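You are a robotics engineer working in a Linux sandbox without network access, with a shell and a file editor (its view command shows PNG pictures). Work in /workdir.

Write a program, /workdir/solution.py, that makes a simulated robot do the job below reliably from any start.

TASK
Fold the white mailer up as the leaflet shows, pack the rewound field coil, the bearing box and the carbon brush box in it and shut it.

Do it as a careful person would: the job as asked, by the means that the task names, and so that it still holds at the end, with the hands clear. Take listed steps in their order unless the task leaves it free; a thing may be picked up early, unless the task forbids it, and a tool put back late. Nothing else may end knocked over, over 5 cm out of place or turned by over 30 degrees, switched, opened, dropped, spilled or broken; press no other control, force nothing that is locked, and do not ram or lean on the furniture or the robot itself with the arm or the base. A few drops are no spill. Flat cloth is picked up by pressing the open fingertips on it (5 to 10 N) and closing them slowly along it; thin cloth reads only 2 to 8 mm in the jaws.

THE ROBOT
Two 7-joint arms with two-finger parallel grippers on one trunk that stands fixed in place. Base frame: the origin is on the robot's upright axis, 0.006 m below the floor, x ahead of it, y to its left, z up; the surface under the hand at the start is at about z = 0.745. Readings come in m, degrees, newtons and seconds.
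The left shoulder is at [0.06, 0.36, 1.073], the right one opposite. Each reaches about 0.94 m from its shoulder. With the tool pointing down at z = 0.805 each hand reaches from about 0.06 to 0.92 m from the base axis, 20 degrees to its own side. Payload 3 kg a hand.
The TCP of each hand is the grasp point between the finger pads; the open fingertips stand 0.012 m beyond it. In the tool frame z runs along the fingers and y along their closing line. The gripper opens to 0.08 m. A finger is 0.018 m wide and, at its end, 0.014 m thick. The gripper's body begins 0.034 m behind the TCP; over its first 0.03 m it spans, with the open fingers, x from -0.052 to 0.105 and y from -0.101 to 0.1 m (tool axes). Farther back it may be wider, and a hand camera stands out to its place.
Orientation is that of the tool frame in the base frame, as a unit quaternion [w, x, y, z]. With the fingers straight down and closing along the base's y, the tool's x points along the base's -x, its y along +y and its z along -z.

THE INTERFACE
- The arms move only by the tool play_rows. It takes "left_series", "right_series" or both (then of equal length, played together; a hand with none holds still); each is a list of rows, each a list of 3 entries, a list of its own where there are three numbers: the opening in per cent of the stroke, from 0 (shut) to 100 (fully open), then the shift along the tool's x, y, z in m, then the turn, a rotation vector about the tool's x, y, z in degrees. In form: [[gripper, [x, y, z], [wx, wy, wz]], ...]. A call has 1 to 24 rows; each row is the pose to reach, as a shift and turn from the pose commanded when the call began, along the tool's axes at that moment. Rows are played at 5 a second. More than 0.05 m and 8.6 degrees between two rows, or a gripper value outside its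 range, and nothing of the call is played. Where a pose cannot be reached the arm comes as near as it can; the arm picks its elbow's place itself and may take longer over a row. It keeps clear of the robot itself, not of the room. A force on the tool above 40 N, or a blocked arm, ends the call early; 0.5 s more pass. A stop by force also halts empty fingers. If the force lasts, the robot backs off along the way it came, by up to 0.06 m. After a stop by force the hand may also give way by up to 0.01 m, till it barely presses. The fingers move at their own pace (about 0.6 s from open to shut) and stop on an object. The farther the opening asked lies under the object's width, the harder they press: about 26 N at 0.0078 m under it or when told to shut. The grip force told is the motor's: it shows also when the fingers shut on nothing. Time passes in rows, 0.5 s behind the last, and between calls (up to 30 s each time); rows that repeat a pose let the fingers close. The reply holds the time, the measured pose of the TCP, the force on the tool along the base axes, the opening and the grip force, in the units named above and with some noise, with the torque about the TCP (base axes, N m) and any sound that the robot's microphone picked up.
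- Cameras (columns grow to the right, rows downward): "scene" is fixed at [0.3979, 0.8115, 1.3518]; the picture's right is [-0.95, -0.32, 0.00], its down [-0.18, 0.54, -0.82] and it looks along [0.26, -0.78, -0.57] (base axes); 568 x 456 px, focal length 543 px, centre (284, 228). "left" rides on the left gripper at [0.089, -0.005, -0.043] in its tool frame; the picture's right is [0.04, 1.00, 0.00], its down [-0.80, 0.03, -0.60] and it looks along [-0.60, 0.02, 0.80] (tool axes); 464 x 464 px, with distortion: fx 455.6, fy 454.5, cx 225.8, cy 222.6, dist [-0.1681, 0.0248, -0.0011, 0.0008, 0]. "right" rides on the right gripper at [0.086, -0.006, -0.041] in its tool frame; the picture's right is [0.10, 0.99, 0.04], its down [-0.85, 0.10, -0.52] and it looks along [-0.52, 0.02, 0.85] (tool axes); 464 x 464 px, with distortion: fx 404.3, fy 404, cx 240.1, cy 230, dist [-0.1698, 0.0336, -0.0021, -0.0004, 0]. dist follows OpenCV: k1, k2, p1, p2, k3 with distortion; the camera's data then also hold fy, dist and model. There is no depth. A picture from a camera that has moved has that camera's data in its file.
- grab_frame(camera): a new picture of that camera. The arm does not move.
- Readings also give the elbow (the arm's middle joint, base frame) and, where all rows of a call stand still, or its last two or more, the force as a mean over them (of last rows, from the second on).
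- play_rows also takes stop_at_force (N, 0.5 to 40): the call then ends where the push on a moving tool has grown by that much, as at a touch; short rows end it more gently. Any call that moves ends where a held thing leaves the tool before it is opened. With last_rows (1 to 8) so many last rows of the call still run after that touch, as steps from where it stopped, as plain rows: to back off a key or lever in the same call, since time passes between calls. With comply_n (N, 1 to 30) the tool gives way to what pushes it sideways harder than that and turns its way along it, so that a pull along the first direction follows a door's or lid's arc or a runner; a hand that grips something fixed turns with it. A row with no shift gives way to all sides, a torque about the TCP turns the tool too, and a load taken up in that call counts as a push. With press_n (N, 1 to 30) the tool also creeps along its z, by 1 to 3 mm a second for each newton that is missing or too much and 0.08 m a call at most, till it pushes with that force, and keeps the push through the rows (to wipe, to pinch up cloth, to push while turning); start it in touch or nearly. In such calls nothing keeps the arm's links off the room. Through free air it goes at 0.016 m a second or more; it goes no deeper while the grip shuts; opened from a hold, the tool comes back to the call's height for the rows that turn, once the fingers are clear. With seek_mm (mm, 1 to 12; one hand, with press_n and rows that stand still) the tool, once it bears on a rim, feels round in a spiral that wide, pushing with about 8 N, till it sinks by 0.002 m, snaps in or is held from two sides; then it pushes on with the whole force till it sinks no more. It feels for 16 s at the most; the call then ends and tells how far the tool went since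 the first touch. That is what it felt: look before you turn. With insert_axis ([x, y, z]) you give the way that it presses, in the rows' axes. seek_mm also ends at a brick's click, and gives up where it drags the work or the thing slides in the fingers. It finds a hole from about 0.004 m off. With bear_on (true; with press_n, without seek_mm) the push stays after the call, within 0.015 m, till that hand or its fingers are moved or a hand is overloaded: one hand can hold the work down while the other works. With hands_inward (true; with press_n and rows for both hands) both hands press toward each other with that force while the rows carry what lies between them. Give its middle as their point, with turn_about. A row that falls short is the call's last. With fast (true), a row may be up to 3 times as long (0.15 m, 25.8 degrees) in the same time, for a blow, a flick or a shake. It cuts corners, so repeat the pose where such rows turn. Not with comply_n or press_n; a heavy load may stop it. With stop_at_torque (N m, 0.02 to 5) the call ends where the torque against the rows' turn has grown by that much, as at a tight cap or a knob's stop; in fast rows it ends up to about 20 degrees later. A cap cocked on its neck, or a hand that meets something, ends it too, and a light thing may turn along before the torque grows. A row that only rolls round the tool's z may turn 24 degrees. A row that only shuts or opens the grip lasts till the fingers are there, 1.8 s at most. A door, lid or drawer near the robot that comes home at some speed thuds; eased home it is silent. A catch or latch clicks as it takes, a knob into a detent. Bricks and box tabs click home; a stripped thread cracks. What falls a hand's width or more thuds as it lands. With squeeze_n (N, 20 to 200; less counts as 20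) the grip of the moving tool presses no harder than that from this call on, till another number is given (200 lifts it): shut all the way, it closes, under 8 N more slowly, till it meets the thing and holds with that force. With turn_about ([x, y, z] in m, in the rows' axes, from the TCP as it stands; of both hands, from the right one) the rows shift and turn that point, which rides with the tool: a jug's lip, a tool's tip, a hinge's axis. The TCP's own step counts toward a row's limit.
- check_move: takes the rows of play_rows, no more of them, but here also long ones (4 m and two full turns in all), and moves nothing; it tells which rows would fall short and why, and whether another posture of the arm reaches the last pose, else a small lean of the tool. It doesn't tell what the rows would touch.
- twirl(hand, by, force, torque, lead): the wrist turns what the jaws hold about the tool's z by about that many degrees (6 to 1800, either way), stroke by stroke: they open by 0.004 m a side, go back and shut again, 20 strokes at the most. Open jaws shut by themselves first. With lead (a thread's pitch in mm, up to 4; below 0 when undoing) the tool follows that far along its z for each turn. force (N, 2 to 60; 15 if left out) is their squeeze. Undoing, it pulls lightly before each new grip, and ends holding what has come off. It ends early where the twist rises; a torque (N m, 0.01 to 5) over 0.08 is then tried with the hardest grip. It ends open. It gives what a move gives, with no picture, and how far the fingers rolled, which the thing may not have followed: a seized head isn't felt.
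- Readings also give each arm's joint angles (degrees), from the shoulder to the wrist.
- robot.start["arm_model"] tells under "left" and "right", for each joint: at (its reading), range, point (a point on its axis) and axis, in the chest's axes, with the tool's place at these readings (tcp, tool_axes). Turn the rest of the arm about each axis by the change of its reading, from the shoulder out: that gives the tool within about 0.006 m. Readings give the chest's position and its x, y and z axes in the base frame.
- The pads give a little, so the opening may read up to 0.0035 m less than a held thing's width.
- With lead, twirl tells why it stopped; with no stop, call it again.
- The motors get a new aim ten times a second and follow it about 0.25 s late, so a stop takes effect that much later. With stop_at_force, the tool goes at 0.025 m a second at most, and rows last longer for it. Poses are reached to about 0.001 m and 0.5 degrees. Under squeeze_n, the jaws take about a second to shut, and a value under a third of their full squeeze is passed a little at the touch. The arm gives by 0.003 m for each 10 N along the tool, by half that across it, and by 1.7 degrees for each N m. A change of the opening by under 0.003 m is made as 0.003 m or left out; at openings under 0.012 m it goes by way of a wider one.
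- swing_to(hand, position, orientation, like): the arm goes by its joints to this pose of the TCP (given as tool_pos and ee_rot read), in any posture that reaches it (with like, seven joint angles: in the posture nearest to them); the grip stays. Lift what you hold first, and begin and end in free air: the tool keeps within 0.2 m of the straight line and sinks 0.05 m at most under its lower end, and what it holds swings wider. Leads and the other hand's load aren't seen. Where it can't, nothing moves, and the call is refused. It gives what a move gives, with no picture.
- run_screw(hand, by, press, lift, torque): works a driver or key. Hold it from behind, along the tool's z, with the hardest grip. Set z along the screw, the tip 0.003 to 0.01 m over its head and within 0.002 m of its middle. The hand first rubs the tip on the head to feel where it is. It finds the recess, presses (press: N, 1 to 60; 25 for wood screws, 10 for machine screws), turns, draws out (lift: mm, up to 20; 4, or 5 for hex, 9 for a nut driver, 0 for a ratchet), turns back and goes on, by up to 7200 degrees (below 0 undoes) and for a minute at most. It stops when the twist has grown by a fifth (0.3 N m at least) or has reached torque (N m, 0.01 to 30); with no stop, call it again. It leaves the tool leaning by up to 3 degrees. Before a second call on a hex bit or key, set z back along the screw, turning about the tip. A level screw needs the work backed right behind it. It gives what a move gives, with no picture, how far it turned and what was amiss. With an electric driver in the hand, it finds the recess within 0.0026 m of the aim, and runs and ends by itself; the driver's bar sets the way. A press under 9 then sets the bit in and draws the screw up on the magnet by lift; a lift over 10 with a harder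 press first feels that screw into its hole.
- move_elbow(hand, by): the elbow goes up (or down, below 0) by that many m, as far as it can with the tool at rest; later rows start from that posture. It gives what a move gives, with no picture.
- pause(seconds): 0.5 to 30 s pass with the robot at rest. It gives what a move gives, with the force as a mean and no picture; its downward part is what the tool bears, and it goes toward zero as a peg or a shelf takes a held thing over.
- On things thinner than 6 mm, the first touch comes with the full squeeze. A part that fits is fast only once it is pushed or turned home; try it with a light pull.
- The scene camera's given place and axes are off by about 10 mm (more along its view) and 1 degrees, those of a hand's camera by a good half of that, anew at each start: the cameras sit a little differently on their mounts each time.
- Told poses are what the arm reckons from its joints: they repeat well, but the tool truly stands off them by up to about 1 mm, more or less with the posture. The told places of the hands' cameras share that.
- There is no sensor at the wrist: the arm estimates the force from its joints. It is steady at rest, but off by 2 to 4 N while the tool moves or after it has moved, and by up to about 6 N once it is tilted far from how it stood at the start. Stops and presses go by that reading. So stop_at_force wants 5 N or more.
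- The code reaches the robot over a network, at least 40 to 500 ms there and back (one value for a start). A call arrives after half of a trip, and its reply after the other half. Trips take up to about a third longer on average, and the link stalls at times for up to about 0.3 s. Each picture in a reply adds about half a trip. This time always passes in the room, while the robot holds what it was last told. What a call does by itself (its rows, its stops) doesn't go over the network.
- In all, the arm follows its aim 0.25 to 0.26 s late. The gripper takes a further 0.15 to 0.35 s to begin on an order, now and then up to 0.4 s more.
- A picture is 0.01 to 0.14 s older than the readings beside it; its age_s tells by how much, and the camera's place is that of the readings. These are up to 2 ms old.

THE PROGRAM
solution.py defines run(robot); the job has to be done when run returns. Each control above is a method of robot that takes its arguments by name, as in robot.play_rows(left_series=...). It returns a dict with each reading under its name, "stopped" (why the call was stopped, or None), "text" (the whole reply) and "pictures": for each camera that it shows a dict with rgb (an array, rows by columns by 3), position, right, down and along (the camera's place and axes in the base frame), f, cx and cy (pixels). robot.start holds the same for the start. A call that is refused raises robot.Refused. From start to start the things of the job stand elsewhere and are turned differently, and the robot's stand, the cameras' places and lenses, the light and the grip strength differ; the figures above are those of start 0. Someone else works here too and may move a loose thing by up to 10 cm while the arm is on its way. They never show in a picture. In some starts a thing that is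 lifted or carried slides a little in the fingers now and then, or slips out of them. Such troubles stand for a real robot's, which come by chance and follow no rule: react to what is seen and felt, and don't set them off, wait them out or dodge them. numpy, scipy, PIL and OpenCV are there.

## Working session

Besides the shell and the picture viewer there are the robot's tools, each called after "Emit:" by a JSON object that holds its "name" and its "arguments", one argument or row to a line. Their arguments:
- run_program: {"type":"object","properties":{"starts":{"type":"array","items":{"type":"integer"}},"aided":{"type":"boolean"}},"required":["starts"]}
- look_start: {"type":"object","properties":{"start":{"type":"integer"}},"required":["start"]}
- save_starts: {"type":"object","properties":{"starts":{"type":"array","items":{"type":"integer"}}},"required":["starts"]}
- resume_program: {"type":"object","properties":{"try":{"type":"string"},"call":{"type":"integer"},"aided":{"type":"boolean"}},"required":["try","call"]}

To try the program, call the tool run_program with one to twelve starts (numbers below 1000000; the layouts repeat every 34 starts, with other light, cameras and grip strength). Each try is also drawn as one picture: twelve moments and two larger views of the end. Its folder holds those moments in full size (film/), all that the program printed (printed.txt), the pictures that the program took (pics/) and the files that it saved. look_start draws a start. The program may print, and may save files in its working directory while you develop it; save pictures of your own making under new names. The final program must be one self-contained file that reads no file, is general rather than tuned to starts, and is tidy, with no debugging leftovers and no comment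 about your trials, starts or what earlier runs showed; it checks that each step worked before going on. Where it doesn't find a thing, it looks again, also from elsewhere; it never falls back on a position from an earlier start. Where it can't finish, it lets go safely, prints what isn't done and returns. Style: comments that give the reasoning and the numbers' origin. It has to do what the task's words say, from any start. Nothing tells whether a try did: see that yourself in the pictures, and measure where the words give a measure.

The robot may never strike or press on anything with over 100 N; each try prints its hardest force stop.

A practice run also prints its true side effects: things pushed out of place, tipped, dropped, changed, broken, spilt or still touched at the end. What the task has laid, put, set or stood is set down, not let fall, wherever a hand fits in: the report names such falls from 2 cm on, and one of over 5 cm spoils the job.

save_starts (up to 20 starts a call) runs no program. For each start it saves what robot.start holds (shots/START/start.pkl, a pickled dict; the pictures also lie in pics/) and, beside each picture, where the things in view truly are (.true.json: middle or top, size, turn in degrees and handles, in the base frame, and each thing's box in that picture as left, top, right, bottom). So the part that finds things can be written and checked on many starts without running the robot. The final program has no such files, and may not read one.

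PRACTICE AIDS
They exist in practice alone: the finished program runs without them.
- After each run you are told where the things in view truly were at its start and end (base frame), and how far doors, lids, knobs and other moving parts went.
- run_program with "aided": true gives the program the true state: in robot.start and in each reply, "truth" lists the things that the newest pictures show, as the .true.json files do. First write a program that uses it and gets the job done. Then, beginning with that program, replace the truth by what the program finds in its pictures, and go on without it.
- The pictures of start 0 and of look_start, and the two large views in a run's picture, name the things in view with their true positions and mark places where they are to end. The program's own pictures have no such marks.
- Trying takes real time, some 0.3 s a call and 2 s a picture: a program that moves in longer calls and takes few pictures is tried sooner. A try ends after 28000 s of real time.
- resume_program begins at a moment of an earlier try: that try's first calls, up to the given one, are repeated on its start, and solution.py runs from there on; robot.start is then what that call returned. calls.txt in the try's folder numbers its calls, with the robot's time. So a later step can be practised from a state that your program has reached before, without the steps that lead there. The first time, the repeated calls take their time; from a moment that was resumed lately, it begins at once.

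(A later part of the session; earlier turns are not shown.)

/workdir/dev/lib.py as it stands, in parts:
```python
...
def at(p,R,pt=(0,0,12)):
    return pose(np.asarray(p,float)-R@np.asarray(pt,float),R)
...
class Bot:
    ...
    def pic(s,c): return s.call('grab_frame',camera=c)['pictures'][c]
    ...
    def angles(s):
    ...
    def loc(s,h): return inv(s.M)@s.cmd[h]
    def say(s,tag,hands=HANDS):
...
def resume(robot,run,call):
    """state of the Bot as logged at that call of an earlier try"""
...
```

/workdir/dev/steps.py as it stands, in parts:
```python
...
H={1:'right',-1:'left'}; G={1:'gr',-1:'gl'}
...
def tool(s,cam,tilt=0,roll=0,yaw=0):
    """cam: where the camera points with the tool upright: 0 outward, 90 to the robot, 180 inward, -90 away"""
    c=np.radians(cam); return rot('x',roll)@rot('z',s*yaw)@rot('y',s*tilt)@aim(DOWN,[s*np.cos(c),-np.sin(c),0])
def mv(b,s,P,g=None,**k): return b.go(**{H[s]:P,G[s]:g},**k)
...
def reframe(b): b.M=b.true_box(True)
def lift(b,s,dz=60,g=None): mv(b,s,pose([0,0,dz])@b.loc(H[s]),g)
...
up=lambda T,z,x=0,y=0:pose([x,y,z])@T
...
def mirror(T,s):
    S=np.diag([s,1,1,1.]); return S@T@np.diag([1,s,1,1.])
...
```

```bash
cd /workdir; cat >> dev/steps.py <<'E'
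def earhold(b,s):
    R=tool(1,180,70); P=lambda z,y=0:mirror(at([96,y,z+5.2],R),s)
    mv(b,s,[up(P(90),0,x=s*40),P(78)],80)
    Z=lambda w:1.5+np.sqrt(66**2-(61.5-w/2-14)**2)
    mv(b,s,P(Z(80)-3),step=3); b.say('on ears',[H[s]])
    for ws in ((72,64,56),(50,44,38),(32,26,20),(15,10,6)):
        mv(b,s,[P(Z(w)-4) for w in ws],list(ws),hold=1); b.say(f'w{ws[-1]}',[H[s]])
def die(s,x,z,tilt,w=46,roll=8):
    R=tool(1,90,tilt,roll); return mirror(at([x,0,z],R,[0,w/2+7,12]),s)
def roll(b,s):
    mv(b,s,[die(s,230,110,35,0),die(s,205,66,35,0)],0)
    for K,w in (([(175,80,35),(145,92,28),(118,96,18)],0),([(100,100,10)],46),([(80,101,5),(62,92,0),(52,73,0)],46),([(52,50,0)],46),([(52,28,0)],46)):
        mv(b,s,[die(s,*k,w) for k in K],w,step=8); b.say('roll')
    for ws in ((38,30),(24,18),(13,9.8)):
        mv(b,s,[die(s,np.interp(w,[9.8,46],[99.5,105])-w-7,28,0,w) for w in ws],list(ws),hold=2,step=2); b.say(f'w{ws[-1]}')
    mv(b,s,None,0,hold=3); b.say('squeezed')
E
python3 -c "
import sys; sys.path.insert(0,'dev')
from steps import *
print(tool(1,90))"
cat > solution.py <<'E'
import sys; sys.path.insert(0,'/workdir/dev')
from steps import *
def run(robot):
    b=resume(robot,23,62); reframe(b); b.angles(); b.say('start')
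    mv(b,-1,None,60); mv(b,-1,[up(b.loc('left'),70),at([-200,-30,150],tool(-1,90,40)),at([-200,0,130],tool(-1,180,65))]); reframe(b); b.say('free')
    earhold(b,-1); b.pic('scene')
    roll(b,1); b.pic('scene')
    mv(b,1,None,40,hold=2); b.say('open'); lift(b,-1,40); b.say('left off'); lift(b,1,100); b.say('right off'); b.pic('right')
E
```

```text
[[ 6.123234e-17 -1.000000e+00  0.000000e+00]
 [-1.000000e+00 -6.123234e-17  0.000000e+00]
 [ 0.000000e+00  0.000000e+00 -1.000000e+00]]
```

Emit:
{"name": "resume_program", "arguments": {
  "try": "023_start3",
  "call": 62,
  "aided": true
}}

```text
start 3: the program ran to its end; ended at 180 s after 25 calls; force stops 0; side effects: none; picture: runs/024_start3/film.png
truly, at the start (base frame, m): white mailer middle [0.573, 0.029, 0.738], turned -86.0 degrees; rewound field coil middle [0.665, 0.396, 0.746], turned -65.0 degrees; white mailer inside top [0.577, 0.029, 0.739], turned -86.0 degrees; bearing box middle [0.654, -0.335, 0.745], turned 16.0 degrees; carbon brush box middle [0.542, -0.275, 0.745], turned -79.0 degrees; white mailer left inner wall middle [0.56, 0.228, 0.738], turned to 0.0 degrees (shut 90.0, open 0.0); white mailer left wall top middle [0.562, 0.193, 0.738], turned to 0.0 degrees (shut 90.0, open 0.0); white mailer left outer wall middle [0.565, 0.159, 0.738], turned to 0.0 degrees (shut 90.0, open 0.0); white mailer left front ear middle [0.474, 0.145, 0.738], turned to -0.0 degrees (shut 90.0, open 0.0); white mailer left back ear middle [0.657, 0.157, 0.738], turned to 0.0 degrees (shut 90.0, open 0.0); white mailer right inner wall middle [0.587, -0.17, 0.738], turned to 0.0 degrees (shut 90.0, open 0.0); white mailer right wall top middle [0.585, -0.136, 0.738], turned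 to 0.0 degrees (shut 90.0, open 0.0); white mailer right outer wall middle [0.582, -0.101, 0.738], turned to 0.0 degrees (shut 90.0, open 0.0); white mailer right front ear middle [0.49, -0.099, 0.738], turned to -0.0 degrees (shut 90.0, open 0.0); white mailer right back ear middle [0.673, -0.087, 0.738], turned to 0.0 degrees (shut 90.0, open 0.0); white mailer left lid wing middle [0.751, 0.152, 0.738], turned to 0.0 degrees (shut 90.0, open 0.0)
truly, at the end (base frame, m): white mailer middle [0.505, 0.021, 0.738], turned -87.0 degrees; rewound field coil middle [0.665, 0.396, 0.746], turned -65.0 degrees; white mailer inside top [0.509, 0.021, 0.739], turned -87.0 degrees; white mailer left front ear middle [0.448, 0.127, 0.775], turned to 58.2 degrees (shut 90.0, open 0.0); white mailer left back ear middle [0.555, 0.131, 0.776], turned to 61.7 degrees (shut 90.0, open 0.0); white mailer left outer wall middle [0.499, 0.15, 0.738], turned to 0.6 degrees (shut 90.0, open 0.0); white mailer left wall top middle [0.497, 0.185, 0.739], turned to 1.2 degrees (shut 90.0, open 0.0); white mailer right front ear middle [0.461, -0.089, 0.775], turned to 63.2 degrees (shut 90.0, open 0.0); white mailer right back ear middle [0.567, -0.085, 0.776], turned to 59.8 degrees (shut 90.0, open 0.0); white mailer left inner wall middle [0.495, 0.219, 0.74], turned to 1.2 degrees (shut 90.0, open 0.0); white mailer right lid wing middle [0.634, -0.083, 0.846], turned to -0.6 degrees (shut 90.0, open 0.0); white mailer right outer wall middle [0.512, -0.108, 0.747], turned to 17.3 degrees (shut 90.0, open 0.0); white mailer right wall top middle [0.514, -0.141, 0.758], turned to 5.5 degrees (shut 90.0, open 0.0); white mailer right inner wall middle [0.516, -0.172, 0.772], turned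 to 1.2 degrees (shut 90.0, open 0.0); white mailer front wall middle [0.432, 0.017, 0.767], turned to 67.3 degrees (shut 90.0, open 0.0); white mailer back wall middle [0.582, 0.025, 0.766], turned to 60.8 degrees (shut 90.0, open 0.0)
truly, parts that move: white mailer left inner wall turns from 90 (shut) to 0 (open) degrees: 0 at the start, 0 to 1.7 on the way, 1.2 at the end; white mailer left wall top turns from 90 (shut) to 0 (open) degrees: 0 at the start, -0.1 to 1.9 on the way, 1.2 at the end; white mailer left outer wall turns from 90 (shut) to 0 (open) degrees: 0 at the start, -0.2 to 5.8 on the way, 0.6 at the end; white mailer left front ear turns from 90 (shut) to 0 (open) degrees: -0 at the start, -0.4 to 134.9 on the way, 58.2 at the end; white mailer left back ear turns from 90 (shut) to 0 (open) degrees: 0 at the start, 0 to 137.6 on the way, 61.7 at the end; white mailer right inner wall turns from 90 (shut) to 0 (open) degrees: 0 at the start, 0 to 13.3 on the way, 1.2 at the end; white mailer right wall top turns from 90 (shut) to 0 (open) degrees: 0 at the start, -0.2 to 19 on the way, 5.5 at the end; white mailer right outer wall turns from 90 (shut) to 0 (open) degrees: 0 at the start, -0.2 to 96.9 on the way, 17.3 at the end
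```

```bash
cd /workdir; ./last | cut -c1-220; ./show s1.2
```

```text
/workdir/runs/024_start3/
62 start L[-39,-72,40 e0.4 F-2,-1,2 g2.9/26] R[256,-2,87 e1.1 F-1,-1,-1 g0.0/20] box 0,0,0/0,0,0 B=52 F=75 lbe=72 lfe=69 rbe=68 rfe=72 ro=45 rt=6
65 free L[-199,1,129 e1.7 F-2,-1,1 g59.8/0] R[256,-1,86 e0.5 F-1,-1,0 g0.0/20] box 0,0,0/0,0,0 F=67 rfe=68
67 on ears L[-96,1,73 e3.7 F-3,-3,18 g79.2/0] box 0,0,0/0,0,0 
68 w56 L[-97,1,70 e4.1 F-5,-4,18 g55.1/0] box 0,0,0/0,0,0 B=63 F=78 lfe=67 rfe=72 ro=39
69 w38 L[-97,1,65 e3.4 F-4,-5,17 g36.7/0] box 1,1,0/0,0,-1 B=73 F=81 lbe=70 ro=37
70 w20 L[-96,0,60 e3.1 F-4,-2,15 g18.7/0] box 1,1,0/0,0,-1 B=82 F=87 ro=27
71 w6 L[-98,1,56 e5.0 F-6,-4,24 g9.4/0] box 1,1,3/0,-1,-1 B=85 F=85 lfe=65 lo=2 ro=19
74 roll L[-97,1,54 e3.2 F-5,-3,14 g4.0/0] R[125,0,94 e0.1 F1,0,0 g0.0/21] box 2,1,1/0,-1,-1 B=88 F=87 lbe=68 rfe=68 ro=11
75 roll L[-97,1,54 e3.1 F-5,-2,14 g4.0/0] R[130,0,95 e0.4 F1,0,0 g45.7/0] box 2,1,2/0,-1,-1 
76 roll L[-97,1,54 e3.1 F-5,-2,14 g4.0/0] R[82,0,73 e0.4 F1,0,2 g45.7/0] box 2,1,2/0,-1,-1 
77 roll L[-97,1,54 e3.0 F-5,-2,14 g4.0/0] R[82,0,51 e0.9 F0,-1,2 g45.7/0] box 2,1,2/0,-1,-1 
78 roll L[-97,1,53 e2.6 F-3,0,10 g4.3/0] R[83,0,28 e0.7 F0,0,2 g45.7/0] box 4,0,0/0,0,-1 B=90 F=89 lbe=65 lfe=60 rbe=65 rfe=65 ro=6
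79 w30 L[-97,1,53 e2.5 F-3,-1,11 g4.3/0] R[88,0,29 e0.7 F-1,0,2 g29.9/0] box 4,0,0/0,0,-1 
80 w18 L[-97,1,53 e2.5 F-3,-1,11 g4.3/0] R[92,0,28 e0.4 F-1,0,2 g17.6/0] box 4,0,0/0,0,-1 
81 w9.8 L[-97,1,53 e2.5 F-3,-1,11 g4.3/0] R[94,0,28 e0.6 F0,0,2 g9.7/0] box 4,0,1/0,0,-1 
82 squeezed L[-97,1,53 e2.4 F-3,-1,10 g4.3/0] R[94,-1,28 e0.8 F0,0,2 g0.0/20] box 4,0,1/0,0,-1 
84 open L[-97,1,53 e2.0 F-2,-1,10 g4.7/0] R[94,-1,29 e1.1 F-2,0,2 g39.6/0] box 6,0,1/0,0,-1 lbe=62 lfe=59 rbe=60 rfe=63 ro=4
85 left off L[-96,0,90 e1.5 F-1,-2,0 g5.4/0] R[95,0,28 e0.3 F0,0,1 g40.0/0] box 6,-1,0/0,0,-1 B=61 F=67 ro=17
86 right off L[-96,0,90 e1.7 F0,-2,1 g5.4/0] R[95,0,128 e0.4 F1,-1,1 g40.0/0] box 6,-1,0/0,0,-1 
/workdir/runs/024_start3/ 3
```

```bash
cd /workdir; python3 - <<'E'
s=open('dev/steps.py').read()
s=s[:s.index('def earhold')]+'''def onears(s,w,dz):
    return mirror(at([96,0,6.7+np.sqrt(66**2-(61.5-w/2-14)**2)+dz],tool(1,180,70)),s)
def earhold(b,s):
    mv(b,s,[up(onears(s,80,25),0,x=s*40),onears(s,80,12)],80)
    mv(b,s,onears(s,80,-1),step=3); b.say('on ears',[H[s]])
def upright(b,s):
    ws=[72,64,56,50,44,38,32,26,20,15,10,6]
    mv(b,s,[onears(s,w,-2) for w in ws],ws,hold=2); b.say('upright')
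def die(s,x,z,tilt,w=46,roll=8):
    R=tool(1,90,tilt,roll); return mirror(at([x,0,z],R,[0,w/2+7,12]),s)
def stand(b,s):
    mv(b,s,[die(s,230,110,35,0),die(s,195,62,35,0)],0)
    mv(b,s,[die(s,*k,0) for k in [(170,76,35),(140,90,28),(115,95,18),(97,95,14)]],step=8); b.say('stand')
def roll(b,s):
    mv(b,s,[die(s,95,97,10,w) for w in (5,15,30,46)],[15,30,46,46]); b.say('opened')
    for K,w in (([(80,101,5),(62,92,0),(52,73,0)],46),([(52,50,0)],46),([(52,28,0)],46)):
        mv(b,s,[die(s,*k,w) for k in K],w,step=8); b.say('roll')
    for ws in ((38,30),(24,18),(13,9.8)):
        mv(b,s,[die(s,np.interp(w,[9.8,46],[99.5,105])-w-7,28,0,w) for w in ws],list(ws),hold=2,step=2); b.say(f'w{ws[-1]}')
    mv(b,s,None,0,hold=3); b.say('squeezed')
'''
open('dev/steps.py','w').write(s)
E
cat > solution.py <<'E'
import sys; sys.path.insert(0,'/workdir/dev')
from steps import *
def run(robot):
    b=resume(robot,24,65); reframe(b); b.angles(); b.say('start')
    earhold(b,-1); stand(b,1); upright(b,-1)
    roll(b,1); b.pic('scene')
    mv(b,1,None,40,hold=2); b.say('open'); lift(b,-1,40); b.say('left off'); lift(b,1,100); b.say('right off'); b.pic('right')
E
```

```text
(no output)
```

Emit:
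{"name": "resume_program", "arguments": {
  "try": "024_start3",
  "call": 65,
  "aided": true
}}

```text
start 3: the program ran to its end; ended at 181 s after 18 calls; force stops 0; side effects: none; picture: runs/025_start3/film.png
truly, at the start (base frame, m): white mailer middle [0.573, 0.029, 0.738], turned -86.0 degrees; rewound field coil middle [0.665, 0.396, 0.746], turned -65.0 degrees; white mailer inside top [0.577, 0.029, 0.739], turned -86.0 degrees; bearing box middle [0.654, -0.335, 0.745], turned 16.0 degrees; carbon brush box middle [0.542, -0.275, 0.745], turned -79.0 degrees; white mailer left inner wall middle [0.56, 0.228, 0.738], turned to 0.0 degrees (shut 90.0, open 0.0); white mailer left wall top middle [0.562, 0.193, 0.738], turned to 0.0 degrees (shut 90.0, open 0.0); white mailer left outer wall middle [0.565, 0.159, 0.738], turned to 0.0 degrees (shut 90.0, open 0.0); white mailer left front ear middle [0.474, 0.145, 0.738], turned to -0.0 degrees (shut 90.0, open 0.0); white mailer left back ear middle [0.657, 0.157, 0.738], turned to 0.0 degrees (shut 90.0, open 0.0); white mailer right inner wall middle [0.587, -0.17, 0.738], turned to 0.0 degrees (shut 90.0, open 0.0); white mailer right wall top middle [0.585, -0.136, 0.738], turned to 0.0 degrees (shut 90.0, open 0.0); white mailer right outer wall middle [0.582, -0.101, 0.738], turned to 0.0 degrees (shut 90.0, open 0.0); white mailer right front ear middle [0.49, -0.099, 0.738], turned to -0.0 degrees (shut 90.0, open 0.0); white mailer right back ear middle [0.673, -0.087, 0.738], turned to 0.0 degrees (shut 90.0, open 0.0); white mailer left lid wing middle [0.751, 0.152, 0.738], turned to 0.0 degrees (shut 90.0, open 0.0)
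truly, at the end (base frame, m): white mailer middle [0.496, 0.029, 0.738], turned -86.0 degrees; rewound field coil middle [0.665, 0.396, 0.746], turned -65.0 degrees; white mailer inside top [0.5, 0.029, 0.739], turned -86.0 degrees; carbon brush box middle [0.54, -0.217, 0.745], turned -87.0 degrees; white mailer right inner wall middle [0.505, -0.084, 0.808], turned to 62.4 degrees (shut 90.0, open 0.0); white mailer left front ear middle [0.436, 0.136, 0.774], turned to 54.6 degrees (shut 90.0, open 0.0); white mailer right wall top middle [0.506, -0.11, 0.789], turned to 37.4 degrees (shut 90.0, open 0.0); white mailer left outer wall middle [0.487, 0.159, 0.738], turned to 0.3 degrees (shut 90.0, open 0.0); white mailer right back ear middle [0.559, -0.072, 0.777], turned to 68.5 degrees (shut 90.0, open 0.0); white mailer left wall top middle [0.485, 0.193, 0.738], turned to 1.1 degrees (shut 90.0, open 0.0); white mailer right front ear middle [0.455, -0.079, 0.776], turned to 69.0 degrees (shut 90.0, open 0.0); white mailer right outer wall middle [0.505, -0.09, 0.762], turned to 49.3 degrees (shut 90.0, open 0.0); white mailer right lid wing middle [0.63, -0.072, 0.844], turned to -0.6 degrees (shut 90.0, open 0.0); white mailer left inner wall middle [0.482, 0.228, 0.74], turned to 1.1 degrees (shut 90.0, open 0.0); white mailer back wall middle [0.574, 0.035, 0.765], turned to 59.2 degrees (shut 90.0, open 0.0); white mailer front wall middle [0.423, 0.024, 0.767], turned to 67.3 degrees (shut 90.0, open 0.0)
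truly, parts that move: white mailer left inner wall turns from 90 (shut) to 0 (open) degrees: 0 at the start, 0 to 1.3 on the way, 1.1 at the end; white mailer left wall top turns from 90 (shut) to 0 (open) degrees: 0 at the start, 0 to 1.2 on the way, 1.1 at the end; white mailer left outer wall turns from 90 (shut) to 0 (open) degrees: 0 at the start, 0 to 0.8 on the way, 0.3 at the end; white mailer left front ear turns from 90 (shut) to 0 (open) degrees: -0 at the start, -0 to 68.6 on the way, 54.6 at the end; white mailer left back ear turns from 90 (shut) to 0 (open) degrees: 0 at the start, 0 to 71.7 on the way, 63.7 at the end; white mailer right inner wall turns from 90 (shut) to 0 (open) degrees: 0 at the start, 0 to 111.2 on the way, 62.4 at the end; white mailer right wall top turns from 90 (shut) to 0 (open) degrees: 0 at the start, 0 to 71 on the way, 37.4 at the end; white mailer right outer wall turns from 90 (shut) to 0 (open) degrees: 0 at the start, 0 to 91.3 on the way, 49.3 at the end
```

```bash
cd /workdir; ./last | cut -c1-220; ./show s1.2
```

```text
/workdir/runs/025_start3/
65 start L[-199,1,129 e1.6 F-2,-1,1 g59.8/0] R[256,-1,86 e0.5 F-1,-1,0 g0.0/20] box 0,0,0/0,0,0 B=52 F=67 lbe=72 lfe=69 rbe=68 rfe=68 ro=45 rt=6
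67 on ears L[-97,0,73 e1.9 F0,-2,13 g79.6/0] box 0,0,0/0,0,0 
69 stand L[-97,1,73 e2.1 F0,-1,10 g79.6/0] R[104,0,94 e0.9 F2,-3,0 g0.0/21] box 1,0,0/0,0,0 lbe=70 lfe=67 rbe=93 rfe=93 ri=4 ro=91 rt=9
70 upright L[-98,1,58 e4.9 F-6,-4,22 g8.6/0] R[104,0,94 e1.1 F2,-2,0 g0.0/20] box -3,1,1/0,0,0 B=82 F=79 lbe=67 lfe=62 rbe=90 rfe=90 ro=90
71 opened L[-98,1,56 e3.7 F-6,-4,17 g3.2/0] R[125,0,92 e0.6 F1,0,1 g45.7/0] box -3,1,2/0,-1,0 B=84
72 roll L[-97,1,56 e2.7 F-5,-3,16 g3.6/0] R[82,0,74 e1.3 F3,1,4 g45.4/0] box -2,1,1/0,0,0 F=81 lfe=60 rbe=98 rfe=97 ri=14 rt=70
73 roll L[-97,1,56 e2.6 F-5,-2,16 g3.6/0] R[81,0,52 e2.1 F1,-1,5 g45.7/0] box -2,1,0/0,0,0 rbe=90 rfe=95 ri=49
74 roll L[-98,1,56 e2.9 F-6,-3,15 g3.6/0] R[82,-1,29 e1.4 F0,-1,4 g46.1/0] box -2,1,0/0,0,0 rfe=89 ri=74 ro=88
75 w30 L[-97,1,55 e1.9 F-4,0,12 g4.3/0] R[87,0,28 e0.3 F-2,0,2 g30.2/1] box 1,2,2/0,-1,0 B=85 lbe=65 lfe=56 ri=86
76 w18 L[-97,1,54 e1.6 F-4,0,9 g4.3/0] R[93,0,28 e1.4 F1,-1,2 g18.4/4] box 2,2,2/0,-1,0 F=83 lfe=55 ri=100 ro=90 rt=68
   ! 77 {'stopped': 'stopped in row 4 (right hand): the held thing left the tool; the commanded pose is now the measured one'}
77 w9.8 L[-98,1,55 e0.0 F-5,0,8 g5.0/0] R[96,0,28 e0.0 F1,0,2 g9.4/3] box 1,1,1/0,-1,0 ri=111
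78 squeezed L[-98,1,55 e0.2 F-2,-1,2 g5.0/0] R[96,0,28 e0.1 F0,-1,2 g9.4/26] box 1,1,1/0,-1,0 
80 open L[-98,1,55 e0.2 F-1,-1,2 g5.4/0] R[96,0,28 e0.2 F-1,-1,2 g40.3/1] box 1,2,0/0,0,0 ri=97 ro=88 rt=60
81 left off L[-98,1,94 e0.6 F-1,0,1 g5.4/0] R[96,0,28 e0.4 F-1,-1,2 g40.3/0] box 6,1,0/0,0,0 B=82 ri=94 rt=58
82 right off L[-98,1,94 e0.9 F-1,0,0 g5.4/0] R[96,0,128 e0.3 F1,-1,2 g40.3/0] box -3,-9,0/0,0,0 B=59 F=67 rbe=69 rfe=69 ri=62 ro=49 rt=37
/workdir/runs/025_start3/ 2
```

```bash
cd /workdir; python3 - <<'E'
s=open('dev/steps.py').read()
a=s.index('def upright'); b=s.index('def die')
s=s[:a]+'''def upright(b,s):
    ws=[80,80,74,68,62,56,50,44,38,32,26,20,15,10,5,0,0]
    mv(b,s,[onears(s,w,np.interp(w,[0,30],[-4,-1])) for w in ws],ws[2:]+[0,0],hold=2); b.say('upright')
'''+s[b:]
s=s[:s.index('def roll')]+'''def roll(b,s):
    mv(b,s,[die(s,95,97,10,w) for w in (5,15,30,46)],[15,30,46,46]); b.say('opened')
    for K,w in (([(80,101,5),(62,92,0),(52,73,0)],46),([(52,50,0)],46),([(52,27,0)],46)):
        mv(b,s,[die(s,*k,w) for k in K],w,step=8); b.say('roll')
    P=lambda w,z:die(s,np.interp(w,[9.8,46],[99.5,105])-w-7,z,0,w)
    for ws in ((38,30),(24,18),(13,)):
        mv(b,s,[P(w,27) for w in ws],list(ws),hold=2,step=2); b.say(f'w{ws[-1]}')
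    for z in (23,20,17): mv(b,s,P(13,z),step=1.5); b.say(f'z{z}')
    mv(b,s,P(10,17),10,hold=2); b.say('w10')
'''
open('dev/steps.py','w').write(s)
E
sed -i 's/resume(robot,24,65); reframe(b); b.angles(); b.say(.start.)/resume(robot,25,69)/; s/earhold(b,-1); stand(b,1); //' solution.py
```

```text
(no output)
```

Emit:
{"name": "resume_program", "arguments": {
  "try": "025_start3",
  "call": 69,
  "aided": true
}}

```text
start 3: the program ran to its end; ended at 182 s after 17 calls; force stops 2, the hardest at 50 N; side effects: none; picture: runs/026_start3/film.png
truly, at the start (base frame, m): white mailer middle [0.573, 0.029, 0.738], turned -86.0 degrees; rewound field coil middle [0.665, 0.396, 0.746], turned -65.0 degrees; white mailer inside top [0.577, 0.029, 0.739], turned -86.0 degrees; bearing box middle [0.654, -0.335, 0.745], turned 16.0 degrees; carbon brush box middle [0.542, -0.275, 0.745], turned -79.0 degrees; white mailer left inner wall middle [0.56, 0.228, 0.738], turned to 0.0 degrees (shut 90.0, open 0.0); white mailer left wall top middle [0.562, 0.193, 0.738], turned to 0.0 degrees (shut 90.0, open 0.0); white mailer left outer wall middle [0.565, 0.159, 0.738], turned to 0.0 degrees (shut 90.0, open 0.0); white mailer left front ear middle [0.474, 0.145, 0.738], turned to -0.0 degrees (shut 90.0, open 0.0); white mailer left back ear middle [0.657, 0.157, 0.738], turned to 0.0 degrees (shut 90.0, open 0.0); white mailer right inner wall middle [0.587, -0.17, 0.738], turned to 0.0 degrees (shut 90.0, open 0.0); white mailer right wall top middle [0.585, -0.136, 0.738], turned to 0.0 degrees (shut 90.0, open 0.0); white mailer right outer wall middle [0.582, -0.101, 0.738], turned to 0.0 degrees (shut 90.0, open 0.0); white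 mailer right front ear middle [0.49, -0.099, 0.738], turned to -0.0 degrees (shut 90.0, open 0.0); white mailer right back ear middle [0.673, -0.087, 0.738], turned to 0.0 degrees (shut 90.0, open 0.0); white mailer left lid wing middle [0.751, 0.152, 0.738], turned to 0.0 degrees (shut 90.0, open 0.0)
truly, at the end (base frame, m): white mailer middle [0.514, 0.204, 0.738], turned -93.0 degrees; rewound field coil middle [0.665, 0.396, 0.746], turned -65.0 degrees; white mailer right front ear middle [0.458, 0.101, 0.776], turned to 67.8 degrees (shut 90.0, open 0.0); white mailer right back ear middle [0.567, 0.096, 0.777], turned to 68.0 degrees (shut 90.0, open 0.0); white mailer right outer wall middle [0.508, 0.08, 0.756], turned to 35.7 degrees (shut 90.0, open 0.0); white mailer right wall top middle [0.507, 0.052, 0.777], turned to 4.6 degrees (shut 90.0, open 0.0); white mailer right inner wall middle [0.506, 0.026, 0.799], turned to -0.6 degrees (shut 90.0, open 0.0); white mailer front wall middle [0.439, 0.208, 0.766], turned to 64.5 degrees (shut 90.0, open 0.0); white mailer back wall middle [0.594, 0.2, 0.764], turned to 54.5 degrees (shut 90.0, open 0.0); white mailer right lid wing middle [0.643, 0.087, 0.838], turned to -0.6 degrees (shut 90.0, open 0.0); white mailer lid middle [0.647, 0.198, 0.838], turned to -0.4 degrees (shut 90.0, open 0.0); white mailer left front ear middle [0.468, 0.312, 0.776], turned to 68.3 degrees (shut 90.0, open 0.0); white mailer left back ear middle [0.578, 0.307, 0.777], turned to 66.0 degrees (shut 90.0, open 0.0); white mailer tuck flap middle [0.699, 0.195, 0.909], turned to -0.0 degrees (shut 90.0, open 0.0); white mailer left outer wall middle [0.521, 0.334, 0.738], turned to -0.0 degrees (shut 90.0, open 0.0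); white mailer left lid wing middle [0.653, 0.308, 0.839], turned to 1.2 degrees (shut 90.0, open 0.0)
truly, parts that move: white mailer left inner wall turns from 90 (shut) to 0 (open) degrees: 0 at the start, 0 to 1.3 on the way, 1.3 at the end; white mailer left wall top turns from 90 (shut) to 0 (open) degrees: 0 at the start, 0 to 1.2 on the way, 1.1 at the end; white mailer left outer wall turns from 90 (shut) to 0 (open) degrees: 0 at the start, 0 to 0.7 on the way, -0 at the end; white mailer left front ear turns from 90 (shut) to 0 (open) degrees: -0 at the start, -0 to 71.4 on the way, 68.3 at the end; white mailer left back ear turns from 90 (shut) to 0 (open) degrees: 0 at the start, 0 to 71.7 on the way, 66 at the end; white mailer right inner wall turns from 90 (shut) to 0 (open) degrees: 0 at the start, -0.6 to 6.8 on the way, -0.6 at the end; white mailer right wall top turns from 90 (shut) to 0 (open) degrees: 0 at the start, 0 to 16.8 on the way, 4.6 at the end; white mailer right outer wall turns from 90 (shut) to 0 (open) degrees: 0 at the start, 0 to 91.3 on the way, 35.7 at the end
```

```bash
cd /workdir; ./last | cut -c1-220; ./show s1.2
```

```text
/workdir/runs/026_start3/
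   ! 70 {'stopped': 'stopped in row 16 (left hand): the force on the tool passed its limit at 45 N (the readings are from after the stop); the commanded pose is now the measured one'}
70 upright L[-98,6,64 e0.0 F0,1,2 g10.1/0] R[104,1,94 e0.0 F1,-2,0 g0.0/20] box -49,7,0/0,0,-3 B=59 F=68 lbe=67 lfe=71 rbe=76 rfe=79 ri=2 ro=67 rt=7
71 opened L[-97,5,65 e1.3 F1,-1,1 g0.0/0] R[125,0,92 e1.2 F0,-1,1 g46.1/0] box -52,4,0/0,0,-3 F=66
72 roll L[-97,4,65 e1.6 F1,-2,1 g0.0/0] R[80,2,84 e10.9 F1,-4,24 g45.0/0] box -55,3,0/0,0,-2 B=56 lfe=69 rbe=87 rfe=87 ri=7 ro=85 rt=17
   ! 73 {'stopped': 'stopped in row 3 (right hand): the force on the tool passed its limit at 50 N (the readings are from after the stop); the commanded pose is now the measured one'}
73 roll L[-98,5,64 e0.0 F-2,-1,2 g0.0/0] R[77,2,81 e0.0 F1,0,2 g46.1/0] box -135,13,0/0,0,-6 rbe=71 rfe=72 ri=1 ro=55 rt=7
74 roll L[-97,5,64 e1.1 F-2,0,2 g0.0/0] R[83,0,28 e1.5 F1,-1,2 g46.1/0] box -176,22,0/0,0,-7 B=54 F=64 rbe=68 rfe=68 ri=-0 ro=29 rt=5
75 w30 L[-97,5,64 e1.1 F-2,0,2 g0.0/0] R[88,0,28 e0.9 F0,-1,2 g30.2/0] box -176,22,0/0,0,-7 
76 w18 L[-97,5,64 e1.0 F-2,0,2 g0.0/0] R[93,0,28 e1.5 F0,-1,2 g18.4/0] box -176,22,0/0,0,-7 
77 w13 L[-97,5,64 e1.0 F-2,0,2 g0.0/0] R[94,0,28 e1.2 F0,-1,2 g13.3/0] box -176,22,0/0,0,-7 
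78 z23 L[-97,5,64 e1.0 F-2,0,2 g0.0/0] R[94,0,24 e1.3 F0,-1,2 g13.3/0] box -176,22,0/0,0,-7 ro=27
79 z20 L[-97,5,64 e1.0 F-2,0,2 g0.0/0] R[94,0,21 e1.4 F0,0,2 g13.3/0] box -176,22,0/0,0,-7 
80 z17 L[-97,5,64 e1.0 F-2,0,2 g0.0/0] R[95,1,18 e1.8 F-1,0,1 g13.3/0] box -176,22,0/0,0,-7 ro=25
81 w10 L[-97,5,64 e1.1 F-2,0,2 g0.0/0] R[95,1,18 e1.3 F-1,0,1 g10.4/0] box -176,22,0/0,0,-7 
83 open L[-97,5,64 e1.0 F-2,0,2 g0.0/0] R[95,1,18 e1.5 F0,0,1 g40.3/0] box -176,22,0/0,0,-7 
84 left off L[-97,5,104 e0.9 F1,-1,0 g0.0/0] R[95,1,18 e1.5 F-1,0,1 g40.3/0] box -176,22,0/0,0,-7 
85 right off L[-97,5,104 e0.9 F0,-1,-1 g0.0/0] R[95,0,118 e1.1 F0,0,2 g40.3/0] box -176,22,0/0,0,-7 ro=36
/workdir/runs/026_start3/ 2
```

```bash
cd /workdir; echo ------; cat solution.py; echo ------; cat dev/lib.py
```

```text
------
import sys; sys.path.insert(0,'/workdir/dev')
from steps import *
def run(robot):
    b=resume(robot,25,69)
    upright(b,-1)
    roll(b,1); b.pic('scene')
    mv(b,1,None,40,hold=2); b.say('open'); lift(b,-1,40); b.say('left off'); lift(b,1,100); b.say('right off'); b.pic('right')
------
import numpy as np, pickle
from scipy.spatial.transform import Rotation as Rot
HANDS=('left','right')
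def unit(v): v=np.asarray(v,float); return v/np.linalg.norm(v)
def rot(axis,deg):
    if isinstance(axis,str): axis=np.eye(3)['xyz'.index(axis)]
    return Rot.from_rotvec(unit(axis)*np.radians(deg)).as_matrix()
def pose(p=(0,0,0),R=None):
    T=np.eye(4); T[:3,3]=p
    if R is not None: T[:3,:3]=R
    return T
def inv(T): return pose(-T[:3,:3].T@T[:3,3],T[:3,:3].T)
def app(T,p): return np.asarray(p,float)@T[:3,:3].T+T[:3,3]
def rotvec(R): return np.degrees(Rot.from_matrix(R).as_rotvec())
def aim(z,x):
    z=unit(z); x=np.asarray(x,float); x=unit(x-z*(z@x)); return np.array([x,np.cross(z,x),z]).T
def blend(A,B,t):
    return pose(A[:3,3]+(B[:3,3]-A[:3,3])*t,A[:3,:3]@Rot.from_rotvec(np.radians(rotvec(A[:3,:3].T@B[:3,:3]))*t).as_matrix())
def at(p,R,pt=(0,0,12)):
    return pose(np.asarray(p,float)-R@np.asarray(pt,float),R)
SHORT={'front wall':'F','back wall':'B','lid':'L','tuck flap':'T'}
for s in ('left','right'):
    for a,b in (('front ear','fe'),('back ear','be'),('outer wall','o'),('wall top','t'),('inner wall','i'),('lid wing','w')): SHORT[s+' '+a]=s[0]+b
def out(*a):
    with open('out.txt','a') as f: print(*a,file=f)
class Bot:
    """mm everywhere"""
    def __init__(s,robot):
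        s.robot=robot; s.r=robot.start; s.truth=robot.start.get('truth'); s.n=0
        s.cmd={h:s.meas(h) for h in HANDS}; s.grip={h:min(80,max(0,s.r[h+'_gripper_width']*1000)) for h in HANDS}
        s.M=np.eye(4); s.log=[]; s.ang={}; s.shown={}
    def meas(s,h):
        q=s.r[h+'_ee_rot']; return pose(np.array(s.r[h+'_tool_pos'])*1000,Rot.from_quat([q[1],q[2],q[3],q[0]]).as_matrix())
    def force(s,h): return np.array(s.r.get(h+'_mean force',s.r[h+'_wrist_force']))
    def call(s,name,**k):
        r=getattr(s.robot,name)(**k); s.n+=1
        if 'truth' in r: s.truth=r['truth']
        if 'time_s' in r:
            s.r=r
            extra={a:b for a,b in r.items() if not a.startswith(('left_','right_','chest','stops so far','stopped in','left joints','right joints')) and a not in('text','time_s','truth','pictures') and b}
            if extra: out('   !',s.n,str(extra)[:260])
        return r
    def pic(s,c): return s.call('grab_frame',camera=c)['pictures'][c]
    def swing(s,h,T,like=None):
        T=s.M@T; q=Rot.from_matrix(T[:3,:3]).as_quat()
        k={} if like is None else {'like':list(map(float,like))}
        s.call('swing_to',hand=h,position=list(T[:3,3]/1000),orientation=[q[3],q[0],q[1],q[2]],**k); s.cmd[h]=s.meas(h)
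    def go(s,left=None,right=None,gl=None,gr=None,step=20,turn=8,hold=0,**opt):
        P={}; G={'left':gl,'right':gr}
        for h,p in (('left',left),('right',right)):
            if p is None and G[h] is None: continue
            if p is None: P[h]=[s.cmd[h]]
            else: P[h]=[s.M@T for T in (p if isinstance(p,list) else [p])]
        n=max(len(p) for p in P.values())
        for h in P:
            P[h]=[s.cmd[h]]+P[h]+[P[h][-1]]*(n-len(P[h]))
            if G[h] is None: G[h]=s.grip[h]
            G[h]=[s.grip[h]]+list(G[h])+[G[h][-1]]*(n-len(G[h])) if isinstance(G[h],list) else [G[h]]*(n+1)
            s.grip[h]=G[h][-1]
        gs={h:[] for h in P}
        rows={h:[] for h in P}
        for i in range(n):
            k=1
            for h in P:
                D=inv(P[h][i])@P[h][i+1]; k=max(k,int(np.ceil(np.linalg.norm(D[:3,3])/step-1e-6)),int(np.ceil(np.linalg.norm(rotvec(D[:3,:3]))/turn-1e-6)))
            for h in P: rows[h]+=[blend(P[h][i],P[h][i+1],(j+1)/k) for j in range(k)]; gs[h]+=[G[h][i]+(G[h][i+1]-G[h][i])*(j+1)/k for j in range(k)]
        for h in P: rows[h]+=[rows[h][-1]]*hold; gs[h]+=[gs[h][-1]]*hold
        N=len(rows[h])
        for a in range(0,N,24):
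            k={}
            for h in P:
                I=inv(s.cmd[h]); k[h+'_series']=[[float(np.clip(g/.8,0,100)),((I@T)[:3,3]/1000).tolist(),rotvec((I@T)[:3,:3]).tolist()] for T,g in zip(rows[h][a:a+24],gs[h][a:a+24])]
            r=s.call('play_rows',**k,**opt)
            for h in P: s.cmd[h]=rows[h][a:a+24][-1]
            for h in HANDS:
                if r['stopped'] or any('out of reach' in a and a.startswith(h) for a in r): s.sync(h)
            if r['stopped']: return r['stopped']
    def sync(s,h):
        s.cmd[h]=s.meas(h)
    def thing(s,n): return next((t for t in s.truth if t['name']==n),None)
    def true_frame(s):
        m=s.thing('white mailer'); return pose([m['centre'][0]*1000,m['centre'][1]*1000,m['foot_top_z'][0]*1000],rot('z',m['yaw']))
    def angles(s):
        a={SHORT[t['name'][13:]]:t['now'] for t in s.truth if 'now' in t}
        if s.thing('white mailer'):
            R=s.true_box()[:3,:3]
            for k,n,sg in (('F','front',-1),('B','back',1)):
                for side in ('left','right'):
                    t=s.thing(f'white mailer {side} {n} ear')
                    if t and k not in a:
                        v=R.T@t['axis']*(sg if side=='left' else -sg); a[k]=np.degrees(np.arctan2(v[2],sg*v[1]))
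        s.ang.update(a); return a
    def true_box(s,flat=False):
        K={'front wall':(0,-61.5),'back wall':(0,61.5),'left outer wall':(-98,0),'right outer wall':(98,0)}
        A=[(0,0,1.5)]; B=[s.thing('white mailer')['centre']]
        for n,p in K.items():
            t=s.thing('white mailer '+n)
            if t: A.append((*p,1.5)); B.append(t['pivot'])
        A=np.array(A); B=np.array(B)*1000
        if np.linalg.matrix_rank(A-A.mean(0))<2: return s.true_frame()
        R=Rot.align_vectors(B-B.mean(0),A-A.mean(0))[0].as_matrix()
        if flat: R=rot('z',np.degrees(np.arctan2(R[1,0],R[0,0])))
        T=pose(B.mean(0)-R@A.mean(0),R)
        if flat and s.M[2,3]: T[2,3]=s.M[2,3]
        return T
    def loc(s,h): return inv(s.M)@s.cmd[h]
    def say(s,tag,hands=HANDS):
        o=f'{s.n} {tag}'
        I=inv(s.M); f=lambda v,d=1:','.join(f'{round(x,d)+0.:.{d}f}' for x in v)
        for h in hands:
            T=I@s.meas(h); e=T[:3,3]-s.loc(h)[:3,3]
            o+=f' {h[0].upper()}[{f(app(T,[0,0,12]),0)} e{np.linalg.norm(e):.1f} F{f(I[:3,:3]@s.force(h),0)} g{s.r[h+"_gripper_width"]*1000:.1f}/{s.r[h+"_gripper_force"]:.0f}]'
        box=s.M
        if s.truth:
            m=s.thing('white mailer')
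            if m: box=s.true_box(); o+=f' box {f((I@box)[:3,3],0)}/{f(rotvec((I@box)[:3,:3]),0)}'
            old=dict(s.shown); s.shown.update({k:v for k,v in s.angles().items() if abs(v-old.get(k,0))>1.4})
            o+=' '+' '.join(f'{k}={v:.0f}' for k,v in sorted(s.angles().items()) if abs(v-old.get(k,0))>1.4)
        out(o)
        s.log.append(dict(n=s.n,tag=tag,M=s.M.copy(),box=box,ang=dict(s.ang),cmd=dict(s.cmd),grip=dict(s.grip),r={k:v for k,v in s.r.items() if k!='pictures'},truth=s.truth)); pickle.dump(s.log,open('log.pkl','wb'))
def cam_pose(b,h,cam,target,down):
    """tool pose (in b.M frame) that puts the camera at cam looking at target"""
    if not hasattr(b,'mount'): b.mount={}
    if h not in b.mount:
        pic=b.robot.start['pictures'].get(h)
        if pic is not None:
            st=b.robot.start; q=st[h+'_ee_rot']; T=pose(np.array(st[h+'_tool_pos'])*1000,Rot.from_quat([q[1],q[2],q[3],q[0]]).as_matrix())
        else: pic=b.pic(h); T=b.meas(h)
        b.mount[h]=inv(T)@pose(pic['position']*1000,aim(pic['along'],pic['right']))
    a=unit(np.array(target,float)-cam); d=np.array(down,float)
    return pose(cam,aim(a,np.cross(d,a)))@inv(b.mount[h])
def resume(robot,run,call):
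    """state of the Bot as logged at that call of an earlier try"""
    import glob
    b=Bot(robot); L=[l for l in pickle.load(open(glob.glob(f'/workdir/runs/{run:03d}_*/log.pkl')[0],'rb')) if l['n']<=call][-1]
    b.M=L['M']; b.n=call; b.ang=L.get('ang',{})
    if 'cmd' in L and L['n']==call: b.cmd=L['cmd']; b.grip=L['grip']
    else:
        for h in HANDS: b.sync(h)
    return b
```

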